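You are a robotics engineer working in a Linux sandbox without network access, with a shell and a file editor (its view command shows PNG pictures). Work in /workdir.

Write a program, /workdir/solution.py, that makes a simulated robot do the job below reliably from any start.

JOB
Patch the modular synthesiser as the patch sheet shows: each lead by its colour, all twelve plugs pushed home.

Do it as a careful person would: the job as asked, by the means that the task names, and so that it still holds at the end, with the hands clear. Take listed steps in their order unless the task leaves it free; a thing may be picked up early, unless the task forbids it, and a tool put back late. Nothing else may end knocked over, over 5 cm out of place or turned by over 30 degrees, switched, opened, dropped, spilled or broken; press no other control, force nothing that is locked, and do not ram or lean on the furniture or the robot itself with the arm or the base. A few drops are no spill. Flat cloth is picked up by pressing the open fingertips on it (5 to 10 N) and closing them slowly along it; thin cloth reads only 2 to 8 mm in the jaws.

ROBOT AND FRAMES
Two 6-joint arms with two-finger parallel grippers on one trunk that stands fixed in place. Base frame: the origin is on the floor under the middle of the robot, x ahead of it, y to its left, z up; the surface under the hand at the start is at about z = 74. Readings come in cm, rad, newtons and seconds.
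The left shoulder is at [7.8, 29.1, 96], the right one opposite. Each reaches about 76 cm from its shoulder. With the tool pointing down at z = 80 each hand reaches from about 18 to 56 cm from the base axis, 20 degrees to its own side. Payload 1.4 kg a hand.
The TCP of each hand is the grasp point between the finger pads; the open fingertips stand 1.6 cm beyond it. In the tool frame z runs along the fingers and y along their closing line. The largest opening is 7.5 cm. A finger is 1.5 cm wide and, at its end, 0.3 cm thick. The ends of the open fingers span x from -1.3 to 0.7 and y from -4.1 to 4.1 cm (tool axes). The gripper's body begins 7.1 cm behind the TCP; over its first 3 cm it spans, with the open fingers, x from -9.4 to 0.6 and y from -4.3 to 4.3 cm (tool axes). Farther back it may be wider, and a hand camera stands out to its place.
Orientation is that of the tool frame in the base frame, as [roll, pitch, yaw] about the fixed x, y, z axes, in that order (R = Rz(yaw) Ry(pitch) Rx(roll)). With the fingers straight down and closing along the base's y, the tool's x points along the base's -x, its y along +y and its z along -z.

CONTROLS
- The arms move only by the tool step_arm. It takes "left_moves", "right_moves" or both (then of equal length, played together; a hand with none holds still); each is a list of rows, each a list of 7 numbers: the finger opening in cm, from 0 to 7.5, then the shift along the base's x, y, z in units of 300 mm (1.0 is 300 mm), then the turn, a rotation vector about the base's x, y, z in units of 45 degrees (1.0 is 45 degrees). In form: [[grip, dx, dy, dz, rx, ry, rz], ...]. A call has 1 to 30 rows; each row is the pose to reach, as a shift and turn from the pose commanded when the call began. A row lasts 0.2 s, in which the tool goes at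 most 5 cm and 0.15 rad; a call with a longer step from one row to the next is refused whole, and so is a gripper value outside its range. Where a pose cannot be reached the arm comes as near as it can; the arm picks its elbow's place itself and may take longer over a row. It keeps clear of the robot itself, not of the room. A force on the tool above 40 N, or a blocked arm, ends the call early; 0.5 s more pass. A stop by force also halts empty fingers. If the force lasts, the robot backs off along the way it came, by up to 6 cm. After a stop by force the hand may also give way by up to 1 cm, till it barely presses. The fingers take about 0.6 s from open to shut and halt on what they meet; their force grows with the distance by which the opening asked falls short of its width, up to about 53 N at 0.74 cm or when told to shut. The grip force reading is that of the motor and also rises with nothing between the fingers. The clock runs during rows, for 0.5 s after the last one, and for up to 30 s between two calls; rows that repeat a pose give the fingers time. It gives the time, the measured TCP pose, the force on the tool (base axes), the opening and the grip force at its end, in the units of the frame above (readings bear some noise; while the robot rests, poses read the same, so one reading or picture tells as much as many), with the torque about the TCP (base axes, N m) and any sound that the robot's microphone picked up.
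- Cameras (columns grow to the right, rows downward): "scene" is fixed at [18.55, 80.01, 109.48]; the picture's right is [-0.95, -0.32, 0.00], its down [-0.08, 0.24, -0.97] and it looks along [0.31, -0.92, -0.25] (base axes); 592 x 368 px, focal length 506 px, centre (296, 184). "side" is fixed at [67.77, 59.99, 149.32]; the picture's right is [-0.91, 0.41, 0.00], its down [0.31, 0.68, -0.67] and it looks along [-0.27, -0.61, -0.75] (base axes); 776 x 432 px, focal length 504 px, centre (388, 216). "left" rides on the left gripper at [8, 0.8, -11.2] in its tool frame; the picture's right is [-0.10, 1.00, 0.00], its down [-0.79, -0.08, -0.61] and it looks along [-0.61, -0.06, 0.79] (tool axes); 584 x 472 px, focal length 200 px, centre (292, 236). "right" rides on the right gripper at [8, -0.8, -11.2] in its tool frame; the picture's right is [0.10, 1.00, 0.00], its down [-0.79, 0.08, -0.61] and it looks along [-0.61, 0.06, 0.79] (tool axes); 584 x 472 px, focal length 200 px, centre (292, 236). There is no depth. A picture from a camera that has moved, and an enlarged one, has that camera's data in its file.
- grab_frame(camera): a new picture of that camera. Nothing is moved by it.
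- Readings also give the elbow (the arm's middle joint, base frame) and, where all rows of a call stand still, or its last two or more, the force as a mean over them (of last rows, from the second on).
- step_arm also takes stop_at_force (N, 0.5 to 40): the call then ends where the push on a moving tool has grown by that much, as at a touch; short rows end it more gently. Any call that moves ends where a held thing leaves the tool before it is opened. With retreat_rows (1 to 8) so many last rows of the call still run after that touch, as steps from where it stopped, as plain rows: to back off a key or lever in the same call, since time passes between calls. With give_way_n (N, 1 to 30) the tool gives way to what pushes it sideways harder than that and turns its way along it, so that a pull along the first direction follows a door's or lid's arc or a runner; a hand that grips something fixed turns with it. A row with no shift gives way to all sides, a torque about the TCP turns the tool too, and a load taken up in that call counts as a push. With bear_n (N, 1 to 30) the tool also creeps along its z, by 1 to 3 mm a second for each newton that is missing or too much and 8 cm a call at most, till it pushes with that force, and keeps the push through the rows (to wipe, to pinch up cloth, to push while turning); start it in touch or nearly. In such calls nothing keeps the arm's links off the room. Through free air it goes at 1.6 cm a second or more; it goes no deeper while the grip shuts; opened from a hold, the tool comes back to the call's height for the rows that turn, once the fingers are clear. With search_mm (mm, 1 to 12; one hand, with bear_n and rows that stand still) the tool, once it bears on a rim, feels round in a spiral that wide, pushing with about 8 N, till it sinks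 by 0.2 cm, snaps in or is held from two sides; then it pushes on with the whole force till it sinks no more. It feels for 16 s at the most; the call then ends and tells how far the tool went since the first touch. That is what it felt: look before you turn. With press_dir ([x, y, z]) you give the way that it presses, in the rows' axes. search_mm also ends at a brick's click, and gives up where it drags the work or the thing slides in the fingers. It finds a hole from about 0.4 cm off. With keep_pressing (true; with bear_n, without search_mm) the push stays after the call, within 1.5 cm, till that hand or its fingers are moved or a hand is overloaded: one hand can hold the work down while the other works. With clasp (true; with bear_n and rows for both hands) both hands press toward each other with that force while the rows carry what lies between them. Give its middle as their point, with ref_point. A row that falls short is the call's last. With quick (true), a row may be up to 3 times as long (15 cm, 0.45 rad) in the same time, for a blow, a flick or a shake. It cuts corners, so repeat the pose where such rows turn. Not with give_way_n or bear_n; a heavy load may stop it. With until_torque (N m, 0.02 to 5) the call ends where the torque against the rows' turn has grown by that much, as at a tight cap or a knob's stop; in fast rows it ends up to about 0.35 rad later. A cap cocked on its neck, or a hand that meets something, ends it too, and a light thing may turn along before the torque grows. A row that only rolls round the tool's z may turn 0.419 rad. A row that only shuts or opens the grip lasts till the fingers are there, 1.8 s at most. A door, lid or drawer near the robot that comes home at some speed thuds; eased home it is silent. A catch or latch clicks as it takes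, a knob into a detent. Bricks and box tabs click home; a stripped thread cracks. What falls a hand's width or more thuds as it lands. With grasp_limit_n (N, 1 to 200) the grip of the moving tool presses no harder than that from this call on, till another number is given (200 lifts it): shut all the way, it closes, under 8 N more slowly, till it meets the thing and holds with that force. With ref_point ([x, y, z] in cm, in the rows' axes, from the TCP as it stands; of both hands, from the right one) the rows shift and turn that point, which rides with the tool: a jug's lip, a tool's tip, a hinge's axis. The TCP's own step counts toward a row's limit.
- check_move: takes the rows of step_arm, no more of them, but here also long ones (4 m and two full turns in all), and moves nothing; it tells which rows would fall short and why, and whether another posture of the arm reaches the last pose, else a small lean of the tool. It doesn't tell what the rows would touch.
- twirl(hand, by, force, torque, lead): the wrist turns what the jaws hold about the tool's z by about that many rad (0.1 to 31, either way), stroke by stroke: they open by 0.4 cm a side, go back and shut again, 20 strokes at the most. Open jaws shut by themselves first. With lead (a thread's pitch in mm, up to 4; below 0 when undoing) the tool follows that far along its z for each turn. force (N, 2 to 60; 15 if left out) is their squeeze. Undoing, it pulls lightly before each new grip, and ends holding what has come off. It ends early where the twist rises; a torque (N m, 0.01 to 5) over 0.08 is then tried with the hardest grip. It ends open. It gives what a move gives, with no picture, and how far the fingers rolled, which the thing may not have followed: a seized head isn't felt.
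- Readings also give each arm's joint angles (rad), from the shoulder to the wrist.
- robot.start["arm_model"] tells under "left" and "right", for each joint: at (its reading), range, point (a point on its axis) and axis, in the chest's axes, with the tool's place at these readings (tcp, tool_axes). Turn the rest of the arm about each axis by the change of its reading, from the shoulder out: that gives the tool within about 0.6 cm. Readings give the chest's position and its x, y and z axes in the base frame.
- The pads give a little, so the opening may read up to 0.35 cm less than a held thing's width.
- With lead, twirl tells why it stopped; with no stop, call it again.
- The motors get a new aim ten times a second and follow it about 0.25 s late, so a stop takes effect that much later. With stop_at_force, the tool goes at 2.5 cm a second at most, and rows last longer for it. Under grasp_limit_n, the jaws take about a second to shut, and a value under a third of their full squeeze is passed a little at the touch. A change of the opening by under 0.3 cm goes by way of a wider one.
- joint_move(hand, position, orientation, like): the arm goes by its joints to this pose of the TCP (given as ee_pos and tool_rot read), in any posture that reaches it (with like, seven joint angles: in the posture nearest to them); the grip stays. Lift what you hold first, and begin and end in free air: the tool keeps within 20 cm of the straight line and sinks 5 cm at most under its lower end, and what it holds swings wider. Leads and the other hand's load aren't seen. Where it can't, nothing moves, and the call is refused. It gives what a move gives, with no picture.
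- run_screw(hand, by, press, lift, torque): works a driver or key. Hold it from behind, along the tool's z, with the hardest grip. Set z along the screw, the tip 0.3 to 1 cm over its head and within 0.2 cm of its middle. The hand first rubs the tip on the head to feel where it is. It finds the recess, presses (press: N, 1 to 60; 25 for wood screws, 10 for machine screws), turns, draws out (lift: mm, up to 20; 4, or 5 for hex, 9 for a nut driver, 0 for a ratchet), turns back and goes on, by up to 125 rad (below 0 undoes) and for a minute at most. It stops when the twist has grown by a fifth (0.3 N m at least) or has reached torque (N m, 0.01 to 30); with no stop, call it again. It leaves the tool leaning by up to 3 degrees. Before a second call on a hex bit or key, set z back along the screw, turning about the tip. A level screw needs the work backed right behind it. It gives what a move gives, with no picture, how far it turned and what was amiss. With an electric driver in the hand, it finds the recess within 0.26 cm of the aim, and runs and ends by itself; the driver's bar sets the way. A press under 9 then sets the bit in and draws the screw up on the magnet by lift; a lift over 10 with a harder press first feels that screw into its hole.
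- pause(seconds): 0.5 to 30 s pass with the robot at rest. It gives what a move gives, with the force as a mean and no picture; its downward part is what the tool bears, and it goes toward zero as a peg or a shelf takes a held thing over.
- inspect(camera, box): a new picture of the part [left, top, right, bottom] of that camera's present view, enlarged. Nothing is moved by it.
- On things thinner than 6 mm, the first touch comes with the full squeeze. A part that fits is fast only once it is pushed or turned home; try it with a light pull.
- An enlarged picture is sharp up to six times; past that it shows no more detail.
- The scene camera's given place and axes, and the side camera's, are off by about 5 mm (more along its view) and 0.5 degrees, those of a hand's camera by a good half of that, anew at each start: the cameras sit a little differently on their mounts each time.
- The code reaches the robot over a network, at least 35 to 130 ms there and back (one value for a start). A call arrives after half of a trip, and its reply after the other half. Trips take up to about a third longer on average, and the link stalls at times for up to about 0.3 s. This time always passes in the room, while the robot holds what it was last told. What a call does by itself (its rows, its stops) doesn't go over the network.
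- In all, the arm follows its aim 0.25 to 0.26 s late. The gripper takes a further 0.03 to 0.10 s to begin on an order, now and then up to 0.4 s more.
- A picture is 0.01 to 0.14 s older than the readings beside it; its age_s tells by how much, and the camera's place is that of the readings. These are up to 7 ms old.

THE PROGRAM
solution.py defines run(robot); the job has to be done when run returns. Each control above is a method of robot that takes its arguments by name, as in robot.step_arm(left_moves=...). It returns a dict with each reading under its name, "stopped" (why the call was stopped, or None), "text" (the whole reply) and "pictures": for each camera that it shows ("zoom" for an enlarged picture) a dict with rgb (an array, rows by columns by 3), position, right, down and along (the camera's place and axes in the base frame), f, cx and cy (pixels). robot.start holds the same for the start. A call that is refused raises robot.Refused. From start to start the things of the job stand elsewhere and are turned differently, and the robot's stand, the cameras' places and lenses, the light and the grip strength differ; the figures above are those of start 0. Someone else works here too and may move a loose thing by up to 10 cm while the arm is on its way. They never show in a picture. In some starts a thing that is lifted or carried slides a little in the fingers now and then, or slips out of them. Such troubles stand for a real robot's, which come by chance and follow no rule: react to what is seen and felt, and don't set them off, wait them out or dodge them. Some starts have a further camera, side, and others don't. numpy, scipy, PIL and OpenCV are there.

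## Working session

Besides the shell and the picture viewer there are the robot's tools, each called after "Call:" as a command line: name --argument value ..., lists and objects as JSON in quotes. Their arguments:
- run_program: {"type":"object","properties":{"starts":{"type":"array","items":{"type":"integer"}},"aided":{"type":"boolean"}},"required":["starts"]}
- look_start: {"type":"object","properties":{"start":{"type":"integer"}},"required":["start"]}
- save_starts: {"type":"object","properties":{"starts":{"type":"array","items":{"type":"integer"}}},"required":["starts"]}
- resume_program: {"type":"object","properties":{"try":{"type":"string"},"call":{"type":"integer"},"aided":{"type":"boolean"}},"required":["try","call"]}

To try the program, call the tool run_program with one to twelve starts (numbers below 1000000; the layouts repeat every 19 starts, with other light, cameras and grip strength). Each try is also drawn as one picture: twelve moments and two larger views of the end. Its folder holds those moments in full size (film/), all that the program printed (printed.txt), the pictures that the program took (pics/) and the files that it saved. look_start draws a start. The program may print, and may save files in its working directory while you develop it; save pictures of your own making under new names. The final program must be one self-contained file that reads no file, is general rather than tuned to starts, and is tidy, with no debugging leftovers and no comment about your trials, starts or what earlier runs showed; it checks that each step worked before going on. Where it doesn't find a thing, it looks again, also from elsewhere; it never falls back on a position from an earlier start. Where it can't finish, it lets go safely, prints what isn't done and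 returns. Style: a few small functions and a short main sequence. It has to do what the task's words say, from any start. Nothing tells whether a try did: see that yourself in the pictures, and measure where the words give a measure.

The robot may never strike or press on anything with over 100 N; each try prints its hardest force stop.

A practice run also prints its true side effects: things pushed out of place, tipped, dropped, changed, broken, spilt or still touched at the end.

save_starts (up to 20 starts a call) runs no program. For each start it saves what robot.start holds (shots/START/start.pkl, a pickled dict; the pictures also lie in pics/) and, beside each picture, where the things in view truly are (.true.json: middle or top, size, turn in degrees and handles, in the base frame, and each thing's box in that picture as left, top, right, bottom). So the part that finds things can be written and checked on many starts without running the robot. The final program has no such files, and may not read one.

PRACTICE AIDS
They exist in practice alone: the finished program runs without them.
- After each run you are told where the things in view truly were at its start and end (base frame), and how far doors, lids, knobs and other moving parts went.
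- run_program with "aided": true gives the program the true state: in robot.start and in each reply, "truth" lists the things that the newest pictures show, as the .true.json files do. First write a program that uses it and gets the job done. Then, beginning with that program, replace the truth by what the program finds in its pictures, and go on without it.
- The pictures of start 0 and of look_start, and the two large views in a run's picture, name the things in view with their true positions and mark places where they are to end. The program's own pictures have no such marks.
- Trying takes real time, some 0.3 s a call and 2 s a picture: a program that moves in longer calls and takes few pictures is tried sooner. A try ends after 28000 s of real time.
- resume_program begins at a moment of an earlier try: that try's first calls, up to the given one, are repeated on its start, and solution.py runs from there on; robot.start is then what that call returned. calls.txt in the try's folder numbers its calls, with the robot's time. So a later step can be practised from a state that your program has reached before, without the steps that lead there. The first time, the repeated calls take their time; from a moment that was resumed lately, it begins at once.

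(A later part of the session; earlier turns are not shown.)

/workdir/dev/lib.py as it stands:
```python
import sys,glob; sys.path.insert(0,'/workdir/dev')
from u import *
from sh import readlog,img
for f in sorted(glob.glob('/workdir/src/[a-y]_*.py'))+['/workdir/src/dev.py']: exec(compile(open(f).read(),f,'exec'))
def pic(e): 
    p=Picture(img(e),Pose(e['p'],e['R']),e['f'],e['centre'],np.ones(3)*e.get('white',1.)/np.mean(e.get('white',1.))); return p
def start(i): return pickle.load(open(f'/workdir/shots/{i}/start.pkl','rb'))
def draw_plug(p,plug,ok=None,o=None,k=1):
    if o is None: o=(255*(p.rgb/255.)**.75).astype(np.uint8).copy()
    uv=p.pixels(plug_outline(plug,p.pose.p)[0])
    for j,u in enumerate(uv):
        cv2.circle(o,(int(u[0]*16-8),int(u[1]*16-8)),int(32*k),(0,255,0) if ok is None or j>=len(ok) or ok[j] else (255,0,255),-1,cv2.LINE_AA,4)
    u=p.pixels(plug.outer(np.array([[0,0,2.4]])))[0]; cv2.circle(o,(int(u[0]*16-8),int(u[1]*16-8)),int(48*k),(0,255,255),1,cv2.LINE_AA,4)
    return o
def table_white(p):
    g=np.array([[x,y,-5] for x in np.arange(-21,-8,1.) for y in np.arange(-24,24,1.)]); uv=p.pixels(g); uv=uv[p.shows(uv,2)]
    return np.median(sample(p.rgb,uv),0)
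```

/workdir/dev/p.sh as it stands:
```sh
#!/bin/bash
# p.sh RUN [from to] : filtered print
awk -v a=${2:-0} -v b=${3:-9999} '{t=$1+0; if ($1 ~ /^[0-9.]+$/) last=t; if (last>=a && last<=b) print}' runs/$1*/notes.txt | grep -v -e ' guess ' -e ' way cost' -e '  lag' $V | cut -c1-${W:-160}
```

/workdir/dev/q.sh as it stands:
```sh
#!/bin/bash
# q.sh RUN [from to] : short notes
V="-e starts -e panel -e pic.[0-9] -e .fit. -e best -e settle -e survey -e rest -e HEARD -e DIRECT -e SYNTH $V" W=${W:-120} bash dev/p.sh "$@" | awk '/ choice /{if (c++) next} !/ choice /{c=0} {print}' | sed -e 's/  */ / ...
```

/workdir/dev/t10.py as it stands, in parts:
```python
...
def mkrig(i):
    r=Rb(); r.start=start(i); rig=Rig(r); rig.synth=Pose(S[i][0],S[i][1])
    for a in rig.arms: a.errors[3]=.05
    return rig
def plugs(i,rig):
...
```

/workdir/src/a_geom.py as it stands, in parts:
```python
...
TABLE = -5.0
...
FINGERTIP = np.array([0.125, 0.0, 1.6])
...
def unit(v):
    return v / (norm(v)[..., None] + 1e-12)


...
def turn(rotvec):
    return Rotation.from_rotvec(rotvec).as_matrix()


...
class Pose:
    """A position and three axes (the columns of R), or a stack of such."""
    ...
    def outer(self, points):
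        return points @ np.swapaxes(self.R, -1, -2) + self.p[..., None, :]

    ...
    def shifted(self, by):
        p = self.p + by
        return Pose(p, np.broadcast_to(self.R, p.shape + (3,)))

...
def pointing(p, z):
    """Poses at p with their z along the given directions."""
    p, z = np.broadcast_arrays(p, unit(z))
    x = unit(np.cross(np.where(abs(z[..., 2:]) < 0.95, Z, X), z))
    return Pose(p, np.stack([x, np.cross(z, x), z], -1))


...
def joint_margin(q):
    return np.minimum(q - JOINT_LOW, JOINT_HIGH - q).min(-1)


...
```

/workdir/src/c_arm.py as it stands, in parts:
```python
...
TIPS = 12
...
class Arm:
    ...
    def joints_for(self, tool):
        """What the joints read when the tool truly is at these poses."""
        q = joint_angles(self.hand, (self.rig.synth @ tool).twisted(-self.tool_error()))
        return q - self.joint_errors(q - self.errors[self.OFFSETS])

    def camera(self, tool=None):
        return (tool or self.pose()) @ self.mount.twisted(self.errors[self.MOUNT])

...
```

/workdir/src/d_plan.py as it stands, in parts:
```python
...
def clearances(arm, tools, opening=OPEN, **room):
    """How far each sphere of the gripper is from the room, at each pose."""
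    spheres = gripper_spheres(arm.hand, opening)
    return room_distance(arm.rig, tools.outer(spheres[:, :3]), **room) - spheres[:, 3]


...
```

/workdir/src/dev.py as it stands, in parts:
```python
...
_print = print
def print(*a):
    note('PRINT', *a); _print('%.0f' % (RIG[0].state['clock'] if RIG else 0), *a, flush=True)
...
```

```bash
cd /workdir && V="-e short -e way -e guess -e place -e lying -e closeview -e CYCLE -e pushed -e lean -e held.phi -e in.hand -e from.side -e STOP.*blocked" bash dev/q.sh 020_start95 0 1060 | cut -c1-118 | grep -v -e "^ *[0-9.]* close " | awk '$1<300 || $1>700' | cut -d'|' -f1
```

```text
 8.8 ===== fetch orange 0
 22.9 found orange [10.84 7.65 -4.36] [-0.01 1. -0.]
 22.9 choice -2.0 NECK l phi119 tilt11 skew1 e0.49 aside-0.39 gap-0.06 fault0.06 m-1.4 None [10.84 7.65 -4.36]
 38.5 width 0.01 [-0.6 -0.35 0.]
 42.5 PRINT orange: the jaws didn't close on the plug alone
 42.5 ===== fetch orange 0
 52.7 found orange [10.75 7.78 -4.32] [0.04 1. -0.]
 52.7 choice -2.6 NECK l phi121 tilt14 skew-3 e0.38 aside-0.37 gap-0.08 fault0.08 m-2.2 None [10.75 7.78 -4.32]
 69.7 width 0.0 [-0.38 -0.08 -0.13]
 73.3 PRINT orange: the jaws didn't close on the plug alone
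 80.2 ===== fetch orange 0
 89.7 found orange [10.6 7.88 -4.34] [-0.02 1. -0.]
 89.7 choice -5.5 NECK l phi124 tilt15 skew-6 e0.37 aside-0.27 gap-0.23 fault0.23 m-3.4 None [10.6 7.88 -4.34]
 107.1 width 0.0 [-0.17 0.06 0.33]
 111.5 PRINT orange: the jaws didn't close on the plug alone
 111.5 ===== fetch orange 0
 119.9 found orange [10.74 7.94 -4.37] [-0.01 1. -0.]
 119.9 choice -3.7 l phi120 tilt14 skew-7 e0.43 aside-0.40 gap-0.20 fault0.20 m-2.3 None [10.74 7.94 -4.37]
 135.5 width 0.0 [-0.88 -0.12 -0.85]
 138.4 STOP  3 (left hand): the force on the tool passed its limit at 40 N (the readings are from after th
 138.4 ===== fetch green 0
 143.8 ASTRAY 8.2 [-0.45 0.73 0.82 1.45 -0.15 -0.7] [-0.42 0.88 0.55 1.43 -0.17 -0.39]
 144.6 HALTED [-1.79 7.49 2.17 19.54 -0.61 0.8] 0.799999999999983 None
 144.6 ===== fetch green 0
 146.7 found green [17.76 -15.05 -4.4] [0.02 -1. 0.] 
 151.9 found green [16.31 13.96 -4.4] [0.02 1. -0.] 
 151.9 found green [16.04 -14.38 -4.4] [-0. -1. -0.] 
 151.9 choice 3.2 l phi131 tilt2 skew43 e0.54 aside-0.04 gap0.77 fault0.00 m3.3 None [16.31 13.96 -4.4]
 166.3 width 1.02 [0.23 0.27 0.15]
 191.2 ===== fetch green 0
 195.3 found green [-15.04 -13.99 -4.4] [-0.25 -0.97 -0.] 
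 195.3 found green [-11.12 13.95 -4.25] [-0.02 0.99 -0.16] 
 195.3 ===== plug_in orange 0
 202.5 found orange [11.1 7.92 -4.38] [-0.03 1. -0.]
 202.5 choice -1.2 NECK l phi120 tilt10 skew5 e0.46 aside-0.34 gap-0.01 fault0.00 m-0.6 None [11.1 7.92 -4.38]
 207.3 UNLOCATED
 218.7 width 0.03 [0.29 -0.2 -0.16]
 223.2 PRINT orange: the jaws didn't close on the plug alone
 223.2 ===== plug_in orange 0
 232.3 found orange [10.76 8.07 -4.37] [-0.03 1. -0.]
 232.3 choice -1.9 NECK l phi120 tilt14 skew-5 e0.30 aside-0.39 gap0.01 fault0.00 m-1.2 None [10.76 8.07 -4.37]
 248.9 width 0.0 [-0.03 -0.08 0.32]
 253.2 PRINT orange: the jaws didn't close on the plug alone
 259.8 ===== plug_in orange 0
 272.0 found orange [14.4 7.87 -4.4] [0.15 0.99 -0.]
 272.0 choice 1.2 l phi110 tilt22 skew3 e0.29 aside-0.26 gap1.04 fault0.00 m2.2 None [14.4 7.87 -4.4]
 283.2 width 1.06 [0.23 0. 0.16]
 707.1 ===== plug_in blue 1
 712.3 found blue [-13.43 17.06 -4.4] [-0.55 0.84 -0.] 
 712.3 choice 3.5 l phi110 tilt0 skew0 e0.60 aside0.00 gap2.06 fault0.00 m4.8 None [-13.43 17.06 -4.4]
 730.3 width 1.08 [0.33 -0.13 0.24]
 743.9 ===== plug_in blue 1
 749.1 found blue [-1.63 17.76 0.58] [0.65 0.76 -0.] 
 749.1 choice 2.4 l phi-110 tilt0 skew-11 e0.57 aside0.00 gap0.59 fault0.01 m3.4 None [-1.63 17.76 0.58]
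 768.7 width 1.12 [0.27 -0.31 -0.02]
 776.5 ASTRAY 5.0 [0.08 0.95 1.26 0.92 -0.36 -1.47] [0.1 0.89 1.23 0.98 -0.42 -1.46]
 777.4 HALTED [-4.68 9.78 -0.59 -4.86 19.86 -0.64] 0.8999999999999773 None
 782.4 ASTRAY 5.1 [0.08 0.95 1.26 0.92 -0.36 -1.46] [0.1 0.88 1.24 0.94 -0.42 -1.46]
 783.2 HALTED [-5.96 6.17 3.38 -37.66 24.35 -1.25] 0.8000000000000682 None
 785.9 ===== plug_in blue 1
 789.3 found blue [-1.68 18.69 0.57] [0.4 0.92 -0.] 
 789.3 choice 2.8 l phi-108 tilt0 skew-2 e0.57 aside-0.03 gap1.16 fault0.00 m4.5 None [-1.68 18.69 0.57]
 795.8 choice 3.4 l phi-89 tilt0 skew0 e0.75 aside-0.01 gap0.93 fault0.00 m4.8 None [-1.74 18.64 0.96]
 808.8 width 1.04 [0.2 0.01 0.15]
 816.8 ASTRAY 5.3 [-0.05 0.9 1.25 0.95 0.01 -1.61] [-0.04 0.84 1.19 0.99 -0. -1.6]
 817.7 HALTED [-3.17 11.21 2.35 -8.4 6.96 -0.31] 0.900000000000091 None
 822.8 ASTRAY 5.0 [-0.05 0.9 1.25 0.95 0.01 -1.61] [-0.05 0.84 1.2 1. -0. -1.6]
 823.7 HALTED [-3.38 6.26 12.85 -18.86 8.09 -0.55] 0.900000000000091 None
 830.5 ===== plug_in blue 1
 843.0 found blue [0.68 14.73 0.58] [0.83 0.55 -0.] 
 843.0 choice -2.6 l phi-63 tilt0 skew-46 e0.57 aside0.02 gap0.69 fault0.31 m-1.1 None [0.68 14.73 0.58]
 864.4 width 1.39 [0.56 -0.13 -0.02]
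 869.5 PRINT blue: the jaws didn't close on the plug alone
 869.5 ===== plug_in blue 1
 873.8 found blue [-1.2 13.91 0.5] [0.8 0.6 -0.] 
 873.8 choice -15.6 NECK l phi-23 tilt0 skew0 e0.50 aside0.00 gap0.91 fault0.00 m2.8 None [-1.2 13.91 0.5]
 880.9 choice 2.0 l phi148 tilt0 skew-30 e0.64 aside-0.02 gap0.90 fault0.00 m2.8 None [-1.49 13.74 0.64]
 886.5 choice -12.4 NECK l phi-26 tilt0 skew3 e0.64 aside0.01 gap1.01 fault0.00 m3.3 None [-1.06 13.91 0.59]
 892.9 PRINT blue: the blue plug isn't where it was seen
 897.1 ===== plug_in green 0
 901.5 found green [-11.37 -11.99 -4.4] [-0.68 -0.73 -0.] 
 901.5 found green [-6.54 11.58 -3.62] [-0.42 0.41 -0.81] 
 901.5 choice 3.3 l phi100 tilt0 skew0 e0.59 aside-0.08 gap1.19 fault0.00 m4.6 None [-11.37 -11.99 -4.4]
 920.2 width 1.06 [-0.03 -0.04 -0.1]
 945.9 ===== plug_in green 0
 950.0 found green [-8.49 -18.03 -4.4] [0.3 -0.95 0.] 
 950.0 found green [-11.36 8.47 -4.4] [0.67 0.75 -0.] 
 950.0 choice 7.2 l phi60 tilt0 skew0 e0.60 aside-0.00 gap0.88 fault0.00 m6.1 LFO SINE [-11.36 8.47 -4.4]
 963.9 width 1.04 [-0.15 0.38 -0.03]
 990.0 SEATED LFO SINE green [-3.4 -3.5 1.] [-0. 0. -1.] 
 990.0 ===== plug_in green 1
 994.5 found green [-6.38 -18.73 -3.1] [-0.08 -0.64 -0.76] 
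 994.5 choice 3.9 l phi66 tilt-30 skew0 e0.54 aside-0.40 gap0.75 fault0.00 m2.7 FILTER CUTOFF [-6.38 -18.73 -3.1]
 999.0 UNLOCATED
1010.2 width 0.0 [0.58 -0.32 1.02]
1012.8 PRINT green: the jaws didn't close on the plug alone
1012.8 ===== plug_in green 1
1016.9 found green [-6.42 -18.29 -3.47] [0.18 -0.84 -0.52] 
1016.9 choice 1.8 r phi63 tilt-23 skew0 e0.46 aside-0.40 gap0.31 fault0.02 m2.2 FILTER CUTOFF [-6.42 -18.29 -3.47]
1035.1 width 1.03 [0.38 0.11 0.59]
1059.4 SEATED FILTER CUTOFF green [-3.3 -10.5 1.] [-0.04 0. -1.] 
1059.4 ===== plug_in purple 0
```

```bash
cd /workdir && awk '$1>640 && $1<750' runs/020_start95/notes.txt | grep -E "choice|place|found|SEATED|laid" | sed 's/  */ /g' | cut -c1-130; echo; awk '$1>485 && $1<545' runs/020_start97/notes.txt | grep -E "choice|place|found|SEATED|laid" | sed 's/  */ /g' | cut -c1-130; for d in runs/020_*; do echo "${d: -3} $(grep -E "=====|choice|width" $d/notes.txt | awk '/=====/{c=$4" "$5;f=$3} /choice/{if(!p){ch=$0}; p=1} !/choice/{p=0} /width/{if(f=="plug_in" && ch ~ /None/ && ch!=last) printf "%s(%d) ", c, $1; last=ch}')"; done
```

```text
 665.8 SEATED FILTER IN blue [ 0. -8.75 1. ] [-0. 0. -1.] | err [-0.21 -0.25 0. ] tilt 0/1
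 673.4 found blue [-14.36 12.42 -4.4 ] [-0.69 0.72 0. ] | err [-0.07 -0.15 0. ] tilt 90/90
 673.4 place [ 0. 15.75 0.6 ] [0. 1. 0.] -1.3
 673.4 place [ 0. 15.75 0.6 ] [0. 1. 0.] -1.3
 673.4 place [ 0. 15.75 0.6 ] [0. 1. 0.] -43.0
 673.4 place [-22.2 1.6 -4.4] [-0.91 0.42 0. ] -18.8
 673.4 choice 2.1 l phi118 tilt0 skew-2 e0.59 aside0.06 gap1.94 fault0.00 m4.6 None [-14.36 12.42 -4.4 ]
 673.4 choice 1.4 NECK l phi110 tilt0 skew2 e0.60 aside0.00 gap2.05 fault0.00 m3.9 None [-14.36 12.42 -4.4 ]
 673.4 choice -4.0 NECK r phi-51 tilt-4 skew28 e0.52 aside0.07 gap0.92 fault0.00 m2.6 None [-14.36 12.42 -4.4 ]
 695.1 place [ 0. 15.75 0.6 ] [0. 1. 0.] -1.3
 707.1 pic 153 side laid real 970
 712.3 found blue [-13.43 17.06 -4.4 ] [-0.55 0.84 -0. ] | err [ 0.03 -0.11 -0.1 ] tilt 90/83
 712.3 place [ 0. 15.75 0.6 ] [0. 1. 0.] -1.4
 712.3 place [ 0. 15.75 0.6 ] [0. 1. 0.] -1.1
 712.3 place [ 0. 15.75 0.6 ] [0. 1. 0.] -42.9
 712.3 place [ 0. 15.75 0.6 ] [0. 1. 0.] -42.8
 712.3 choice 3.5 l phi110 tilt0 skew0 e0.60 aside0.00 gap2.06 fault0.00 m4.8 None [-13.43 17.06 -4.4 ]
 712.3 choice 2.7 NECK l phi121 tilt0 skew0 e0.59 aside-0.04 gap1.88 fault0.00 m3.9 None [-13.43 17.06 -4.4 ]
 712.3 choice 0.3 l phi68 tilt27 skew0 e0.25 aside0.40 gap0.30 fault0.01 m-0.9 OSC PULSE [-13.43 17.06 -4.4 ]
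 732.1 place [ 0. 15.75 0.6 ] [0. 1. 0.] -1.4
 743.9 pic 161 side laid real 1030
 749.1 found blue [-1.63 17.76 0.58] [ 0.65 0.76 -0. ] | err [ 0.03 -0.25 -0.02] tilt 90/87
 749.1 place [ 0. 15.75 0.6 ] [0. 1. 0.] -0.4
 749.1 place [ 0. 15.75 0.6 ] [0. 1. 0.] -1.1
 749.1 place [ 0. 15.75 0.6 ] [0. 1. 0.] -64.5
 749.1 place [ 0. 15.75 0.6 ] [0. 1. 0.] -62.5
 749.1 choice 2.4 l phi-110 tilt0 skew-11 e0.57 aside0.00 gap0.59 fault0.01 m3.4 None [-1.63 17.76 0.58]
 749.1 choice 0.3 NECK l phi123 tilt0 skew28 e0.58 aside0.19 gap0.61 fault0.00 m1.6 None [-1.63 17.76 0.58]
 749.1 choice -22.6 NECK r phi-24 tilt12 skew-14 e0.37 aside0.13 gap0.66 fault0.20 m-1.7 None [-1.63 17.76 0.58]

 493.4 found blue [-11.95 -14.23 -4.4 ] [-0.38 -0.92 -0. ] | err [ 0.08 -0.06 0. ] tilt 90/90
 493.4 place [ -3.99 -13.9 0.6 ] [-0.17 -0.98 0. ] 2.9
 493.4 place [ -3.99 -13.9 0.6 ] [-0.17 -0.98 0. ] 3.0
 493.4 place [-18.77 -7. -4.4 ] [-0.77 -0.64 0. ] -4.4
 493.4 place [-18.77 -7. -4.4 ] [-0.77 -0.64 0. ] -4.4
 493.4 choice 2.5 l phi-75 tilt0 skew0 e0.59 aside-0.01 gap2.13 fault0.00 m4.6 None [-11.95 -14.23 -4.4 ]
 493.4 choice 1.6 NECK l phi-63 tilt1 skew0 e0.58 aside0.02 gap1.64 fault0.00 m3.8 None [-11.95 -14.23 -4.4 ]
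 493.4 choice 1.1 l phi68 tilt-21 skew0 e0.31 aside-0.40 gap0.31 fault0.00 m1.4 FILTER IN [-11.95 -14.23 -4.4 ]
 508.3 place [ -3.99 -13.9 0.6 ] [-0.17 -0.98 0. ] 2.9
 513.9 pic 141 side laid real 858
 517.5 found blue [ -7.28 -17.11 -4.4 ] [ 0.25 -0.97 -0.04] | err [ 0.03 -0.13 0. ] tilt 88/90
 517.5 place [ -3.99 -13.9 0.6 ] [-0.17 -0.98 0. ] 1.0
 517.5 place [ -4.25 -15.38 0.6 ] [-0.17 -0.98 0. ] 2.7
 517.5 place [ -3.99 -13.9 0.6 ] [-0.17 -0.98 0. ] -38.8
 517.5 place [ -3.99 -13.9 0.6 ] [-0.17 -0.98 0. ] -38.7
 517.5 choice 2.5 NECK l phi-42 tilt1 skew-3 e0.64 aside0.02 gap0.72 fault0.00 m3.9 None [ -7.28 -17.11 -4.4 ]
 517.5 choice 1.9 l phi-36 tilt8 skew-3 e0.50 aside-0.34 gap0.70 fault0.00 m3.3 None [ -7.28 -17.11 -4.4 ]
 517.5 choice -12.2 r phi-46 tilt8 skew-51 e0.47 aside-0.10 gap0.75 fault0.00 m2.3 None [ -7.28 -17.11 -4.4 ]
 530.7 place [ -4.25 -15.38 0.6 ] [-0.17 -0.98 0. ] 2.7
 538.5 pic 147 side laid real 906
 543.4 found blue [ -4.05 -12.34 0.62] [ 0.6 -0.8 0. ] | err [ 0.11 -0.17 -0.28] tilt 90/105
 543.4 place [ -3.99 -13.9 0.6 ] [-0.17 -0.98 0. ] 2.9
 543.4 place [ -4.25 -15.38 0.6 ] [-0.17 -0.98 0. ] 2.7
 543.4 place [ -3.99 -13.9 0.6 ] [-0.17 -0.98 0. ] -58.2
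 543.4 place [ -3.99 -13.9 0.6 ] [-0.17 -0.98 0. ] -56.9
 543.4 choice 4.1 l phi-59 tilt0 skew0 e0.61 aside-0.00 gap1.38 fault0.00 m4.7 None [ -4.05 -12.34 0.62]
 543.4 choice 3.3 NECK l phi-44 tilt0 skew0 e0.60 aside0.01 gap1.57 fault0.00 m3.9 None [ -4.05 -12.34 0.62]
 543.4 choice -16.0 r phi-25 tilt2 skew-40 e0.58 aside0.04 gap0.99 fault0.00 m3.5 None [ -4.05 -12.34 0.62]
100 purple 1(640) 
101 blue 1(458) green 1(572) purple 1(670) 
102 orange 1(149) yellow 1(306) blue 1(398) green 1(476) 
103 red 1(295) green 1(552) purple 1(635) 
104 green 0(500) green 1(601) purple 1(685) 
105 yellow 1(399) blue 1(497) blue 1(516) green 1(626) 
106 yellow 1(328) green 1(508) purple 1(607) 
t95 orange 0(218) orange 0(248) orange 0(283) orange 1(377) blue 1(693) blue 1(730) blue 1(768) blue 1(808) blue 1(864) green 0(920) purple 1(1122) 
t96 orange 1(174) orange 1(201) orange 1(225) orange 1(254) green 1(719) 
t97 orange 1(249) blue 1(506) blue 1(529) blue 1(625) green 0(746) green 0(842) purple 0(909) green 0(1199) green 0(1223) 
t98 green 1(555) purple 1(634) 
t99 green 1(562) 
```

```bash
cd /workdir && cat > dev/t72.py <<'EOF'
# second-plug carries: from, planned place, found afterwards, next choice
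import sys,glob,re
def sq(s): return re.sub(r'\[ ','[',re.sub(r' \]',']',re.sub(' +',' ',s))).strip()
def r1(s): return re.sub(r'(-?\d+\.\d)\d',r'\1',sq(s))
for d in sorted(sum((glob.glob(f'/workdir/runs/{r}*') for r in sys.argv[1:]),[])):
    L=open(d+'/notes.txt').read().split('\n'); st=None; wait=0
    for i,l in enumerate(L):
        b=l[7:]
        if '=====' in b: st=b.split()[1:]
        if b.startswith('SEATED'): J=' '.join(b.split()[1:3])
        if b.startswith('close '): cl=r1(b.split('|')[0]).split(' ',2)[2]
        if b.startswith('place'): pl=r1(b[6:])
        if b.startswith('  choice') and not L[i-1][7:].startswith('  choice'):
            ch=sq(b).split()
            if wait==2: print(' =>',ch[1],*ch[2:5], 'CARRY' if 'None' in ch else 'ins'); wait=0
        if ' laid ' in b and st[0]=='plug_in' and st[2]=='1':
            if wait: print()
            print(d[-3:],st[1][:3],J[:8],*ch[2:4],cl,'->',pl,end=''); wait=1
        if b.startswith('found') and wait==1: print(' got',r1(b.split('|')[0]).split(' ',2)[2],end=''); wait=2
EOF
python3 dev/t72.py 020 | sed 's/ -4.4\]/]/g; s/ -\?0\.\]/]/g; s/-0\.0/0/g'
```

```text
100 pur AMP LEVE r phi-76 [-9.3 11.4] [-0.2 0.9] -> [-18.6 4.2] [-0.5 0.8] 2.6 got [-19.1 4.2 -4.3] [-0.9 0.4] => 6.0 r phi68 tilt10 ins
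101 blu FILTER I r phi116 [-13. 14.5 -4.2] [-0.6 0.7 -0.1] -> [-18.7 7.] [-0.7 0.6] -3.2 got [-19.2 7.1] [-0.9 0.2] => 4.7 r phi68 tilt10 ins
101 pur ENV OUT r phi101 [-9.7 -24.1] [-0.2 -0.9] -> [-18.6 -18.2] [-0.5 -0.8] 2.6 got [-18.9 -18.4 -4.3] [-0.8 -0.5] => 6.6 r phi68 tilt-8 ins
103 pur AMP LEVE r phi-86 [-9.0 11.0 -4.3] [-0.2 0.9] -> [-18.6 4.2] [-0.5 0.8] 2.6 got [-18.9 4.4] [-0.8 0.4] => 5.8 r phi68 tilt11 ins
104 pur AMP LEVE r phi-80 [-8.7 11.2] [-0.1 0.9] -> [-18.6 4.2] [-0.5 0.8] 2.6 got [-19.1 4.0] [-0.8 0.4] => 5.9 r phi68 tilt8 ins
105 blu FILTER I l phi99 [-12.8 15.7 -4.3] [-0.5 0.8] -> [-18.7 7.] [-0.7 0.6] -4.2 got [-19.1 7.4] [-0.8 0.5] => 5.3 l phi68 tilt4 ins
106 pur AMP LEVE r phi102 [-12. 11.6 -4.3] [-0.3 0.9] -> [-18.6 4.2] [-0.5 0.8] 2.6 got [-19.3 4.4] [-0.9 0.3] => 6.2 r phi68 tilt8 ins
t95 blu FILTER I l phi118 [-14.2 12.2] [-0.6 0.7] -> [0. 15.7 0.6] [0. 1.] -1.3 got [-13.4 17.0] [-0.5 0.8] => 3.5 l phi110 tilt0 CARRY
t95 blu FILTER I l phi110 [-13.4 16.8 -4.3] [-0.4 0.8 -0.1] -> [0. 15.7 0.6] [0. 1.] -1.4 got [-1.6 17.7 0.5] [0.6 0.7] => 2.4 l phi-110 tilt0 CARRY
t95 pur AMP LEVE r phi-43 [-8.7 12.1] [-0.1 0.9] -> [-18.6 4.2] [-0.5 0.8] 2.6 got [-19.1 4.7 -4.3] [-0.8 0.4] => 6.0 r phi68 tilt9 ins
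t96 ora FILTER O l phi116 [-11.5 -8.8 -4.3] [-0.4 0.9 0] -> [-3.7 1.7 0.6] [-0.2 0.9] 3.4 got [-3.9 1.6 0.5] [0.2 0.9] => 3.8 l phi110 tilt0 CARRY
t96 ora FILTER O l phi110 [-4.0 1.5 0.5] [0.2 0.9] -> [-3.7 1.7 0.6] [-0.2 0.9] 3.4 got [-3.7 1.4 0.5] [0.2 0.9] => 4.1 l phi127 tilt0 CARRY
t96 ora FILTER O l phi127 [-3.8 1.3 0.5] [0.2 0.9] -> [-3.7 1.7 0.6] [-0.2 0.9] 3.4 got [-3.7 1.4 0.3] [0.2 0.9 0] => 2.5 NECK l phi128 CARRY
t96 ora FILTER O NECK l [-3.9 1.2 0.5] [0.2 0.9] -> [-3.7 1.7 0.6] [-0.2 0.9] 3.4 got [-9.6 -5.6 -4.2] [-0.2 0.9 -0.3] => 4.5 r phi68 tilt13 ins
t96 pur AMP LEVE r phi68 [-8.4 11.7 -4.] [-0.2 0.9 -0.3] -> [-18.6 4.2] [-0.5 0.8] 2.6 got [-19.2 3.9 -4.3] [-0.9 0.4] => 5.1 r phi68 tilt8 ins
t97 blu OSC PULS l phi-75 [-12.0 -14.2] [-0.3 -0.9] -> [-3.9 -13.9 0.6] [-0.1 -0.9] 2.9 got [-7.2 -17.1] [0.2 -0.9 0] => 2.5 NECK l phi-42 CARRY
t97 blu OSC PULS NECK l [-7.3 -17.0 -4.3] [0.2 -0.9 0.0] -> [-4.2 -15.3 0.6] [-0.1 -0.9] 2.7 got [-4.0 -12.3 0.6] [0.6 -0.8] => 4.1 l phi-59 tilt0 CARRY
t97 blu OSC PULS l phi125 [-3.5 -12.4 0.6] [-0.7 0.6 -0.3] -> [-18.7 -7.] [-0.7 -0.6] -3.8 got [-18.0 -6.7 -4.3] [1. 0] => 7.1 l phi58 tilt0 ins
t98 pur AMP LEVE r phi-104 [-8.2 11.5] [-0.1 0.9] -> [-18.6 4.2] [-0.5 0.8] 2.6 got [-18.7 3.9 -4.2] [-0.7 0.4 -0.5] => 7.1 r phi49 tilt0 ins
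```

```bash
cd /workdir && sed -n 1,25p dev/t10.py; cat > dev/t73.py <<'EOF'
exec(open('/workdir/dev/t10.py').read().split("if __name__")[0])
def note(*a): pass
def plan_nudge(arm, plug, inset=1.3, h=0.45):
    rng=arm.rig.random
    n=20000
    z=unit(rng.uniform([-0.2,-1,-1],[1,1,-1],(n,3)))
    R=pointing(0*z,z).R@turn(np.outer(rng.uniform(-np.pi,np.pi,n),Z))
    tip=np.r_[plug.p[0]-inset,plug.p[1],TABLE+h]
    tools=Pose(tip-R@FINGERTIP,R)
    m=joint_margin(arm.joints_for(tools)); tools=tools[m>0.0][:1500]; m=m[m>0][:1500]
    if not len(m): return
    g=clearances(arm,tools,0)[:,TIPS:].min(1)
    k=np.argmax(g+2*np.minimum(m,.1)); t=tools[k]
    _print('   ',arm.hand,inset,'gap %.2f margin %.2f'%(g[k],m[k]),'z',t.R[:,2],'x',t.R[:,0],'cam',arm.camera(t).p,'end margin %.2f'%joint_margin(arm.joints_for(t.shifted(3.5*X))))
for i in map(int,sys.argv[1:]):
    rig=mkrig(i)
    for c,P in plugs(i,rig).items():
        for p in P:
            if 8<p.p[0]<13.2:
                _print(i,c,p.p)
                for a in rig.arms:
                    for inset in (1.3,.9): plan_nudge(a,p,inset)
EOF
python3 dev/t73.py 0 5 14 10
```

```text
exec(open('/workdir/dev/lib.py').read())
import time
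S=pickle.load(open('dev/synths.pkl','rb'))
class Rb: pass
def mkrig(i):
    r=Rb(); r.start=start(i); rig=Rig(r); rig.synth=Pose(S[i][0],S[i][1])
    for a in rig.arms: a.errors[3]=.05
    return rig
def plugs(i,rig):
    st=rig.robot.start; T={}
    for cam in st['pictures']:
        for t in json.load(open(f'shots/{i}/pics/000_{cam}.true.json'))['things']:
            if 'plug' in t['name']: T[(t['name'][:-5],tuple(t['centre']))]=t['yaw']
    out={}
    for (n,c),yaw in T.items(): out.setdefault(n,[]).append(rig.synth.inner(np.array([c]))[0])
    for cam in st['pictures']:
        for t in json.load(open(f'shots/{i}/pics/000_{cam}.true.json'))['things']:
            if t['name'] in('orange patch lead','green patch lead'):
                a,b=rig.synth.inner(np.unique(np.array(t['corners']),axis=0)); out[t['name'].split()[0]]=[a+2.2*unit(a-b),b+2.2*unit(b-a)]
    return {n:[pointing(a,a-b) for a,b in (v,v[::-1])] for n,v in out.items() if len(v)==2}
def desc(g): return g.text if g else '-'
if __name__=='__main__':
  for i in range(19):
    rig=mkrig(i); line=[]; t=time.time()
    for c,P in plugs(i,rig).items():
0 orange [11.11  7.91 -4.4 ]
    left 1.3 gap -0.39 margin 0.26 z [ 0.13 -0.59 -0.8 ] x [ 0.38  0.77 -0.51] cam [11.92 21.24  1.91] end margin -0.23
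    left 0.9 gap -0.09 margin 0.07 z [ 0.23 -0.15 -0.96] x [-0.17 -0.98  0.11] cam [5.18 2.25 8.35] end margin -0.23
    right 1.3 gap -3.01 margin 0.05 z [ 0.54  0.58 -0.6 ] x [ 0.71 -0.7  -0.04] cam [ 8.88 -4.79  3.4 ] end margin -0.23
    right 0.9 gap -3.18 margin 0.04 z [ 0.57  0.58 -0.58] x [ 0.69 -0.73 -0.04] cam [ 8.73 -4.88  3.16] end margin -0.23
0 orange [ 11.51 -18.49  -4.4 ]
    left 1.3 gap -1.80 margin 0.10 z [ 0.62 -0.25 -0.74] x [-0.31 -0.95  0.06] cam [ -0.75 -22.5    4.81] end margin -0.23
    left 0.9 gap -1.84 margin 0.09 z [ 0.65 -0.22 -0.73] x [-0.28 -0.96  0.05] cam [ -0.41 -22.96   4.54] end margin -0.23
    right 1.3 gap -0.15 margin 0.09 z [ 0.35  0.56 -0.75] x [-0.91  0.38 -0.14] cam [ -1.69 -23.12   3.34] end margin -0.23
    right 0.9 gap 0.23 margin 0.12 z [ 0.36  0.66 -0.66] x [-0.91  0.41 -0.09] cam [ -1.33 -24.12   2.6 ] end margin -0.23
5 green [ 9.48  2.98 -4.29]
    left 1.3 gap -1.37 margin 0.06 z [ 0.14 -0.38 -0.91] x [-0.32 -0.89  0.32] cam [3.2  1.07 9.4 ] end margin -0.23
    left 0.9 gap -1.12 margin 0.17 z [ 0.19 -0.34 -0.92] x [-0.33 -0.9   0.27] cam [2.91 0.54 9.05] end margin -0.23
    right 1.3 gap -1.44 margin 0.04 z [ 0.04  0.69 -0.73] x [ 0.38 -0.68 -0.62] cam [ 11.31 -11.01  -0.06] end margin -0.23
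    right 0.9 gap -1.19 margin 0.03 z [ 0.05  0.7  -0.71] x [ 0.37 -0.68 -0.64] cam [ 11.56 -11.12  -0.33] end margin -0.23
5 orange [11.64 -9.06 -4.4 ]
    left 1.3 gap -1.09 margin 0.04 z [ 0.3  -0.63 -0.72] x [ 0.48  0.75 -0.46] cam [10.79  4.65  1.38] end margin -0.23
    left 0.9 gap -1.05 margin 0.07 z [ 0.35 -0.59 -0.72] x [ 0.48  0.78 -0.41] cam [10.46  4.41  1.91] end margin -0.23
    right 1.3 gap 0.10 margin 0.15 z [ 0.32  0.42 -0.85] x [-0.92 -0.07 -0.38] cam [ -0.88 -15.65   2.95] end margin -0.23
    right 0.9 gap 0.22 margin 0.14 z [ 0.35  0.36 -0.86] x [-0.92 -0.04 -0.39] cam [ -0.87 -14.67   3.16] end margin -0.23
14 orange [12.38 -6.48 -4.4 ]
    left 1.3 gap -1.54 margin 0.06 z [ 0.63 -0.27 -0.72] x [-0.44 -0.89 -0.05] cam [-0.99 -9.84  3.77] end margin -0.23
    left 0.9 gap -1.58 margin 0.08 z [ 0.68 -0.17 -0.71] x [-0.29 -0.96 -0.05] cam [  0.03 -11.76   3.66] end margin -0.23
    right 1.3 gap 0.06 margin 0.12 z [ 0.4   0.37 -0.84] x [-0.91  0.07 -0.41] cam [ -1.11 -11.35   2.64] end margin -0.23
    right 0.9 gap 0.50 margin 0.06 z [ 0.4   0.41 -0.82] x [-0.9  -0.01 -0.44] cam [ -0.49 -12.42   2.19] end margin -0.23
14 orange [12.31 19.83 -4.4 ]
    left 1.3 gap 0.65 margin 0.19 z [ 0.42 -0.62 -0.67] x [-0.86 -0.5  -0.08] cam [-1.35 24.18  2.85] end margin -0.23
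    left 0.9 gap 0.82 margin 0.22 z [ 0.43 -0.62 -0.65] x [-0.85 -0.53 -0.06] cam [-1.08 23.97  2.76] end margin -0.23
10 orange [11.43 13.1  -4.4 ]
    left 1.3 gap -0.36 margin 0.09 z [ 0.27 -0.27 -0.92] x [ 0.1   0.96 -0.25] cam [ 8.12 24.03  5.47] end margin -0.23
    left 0.9 gap -0.20 margin 0.08 z [ 0.25 -0.39 -0.89] x [ 0.22  0.91 -0.34] cam [ 9.8  25.15  4.29] end margin -0.23
```

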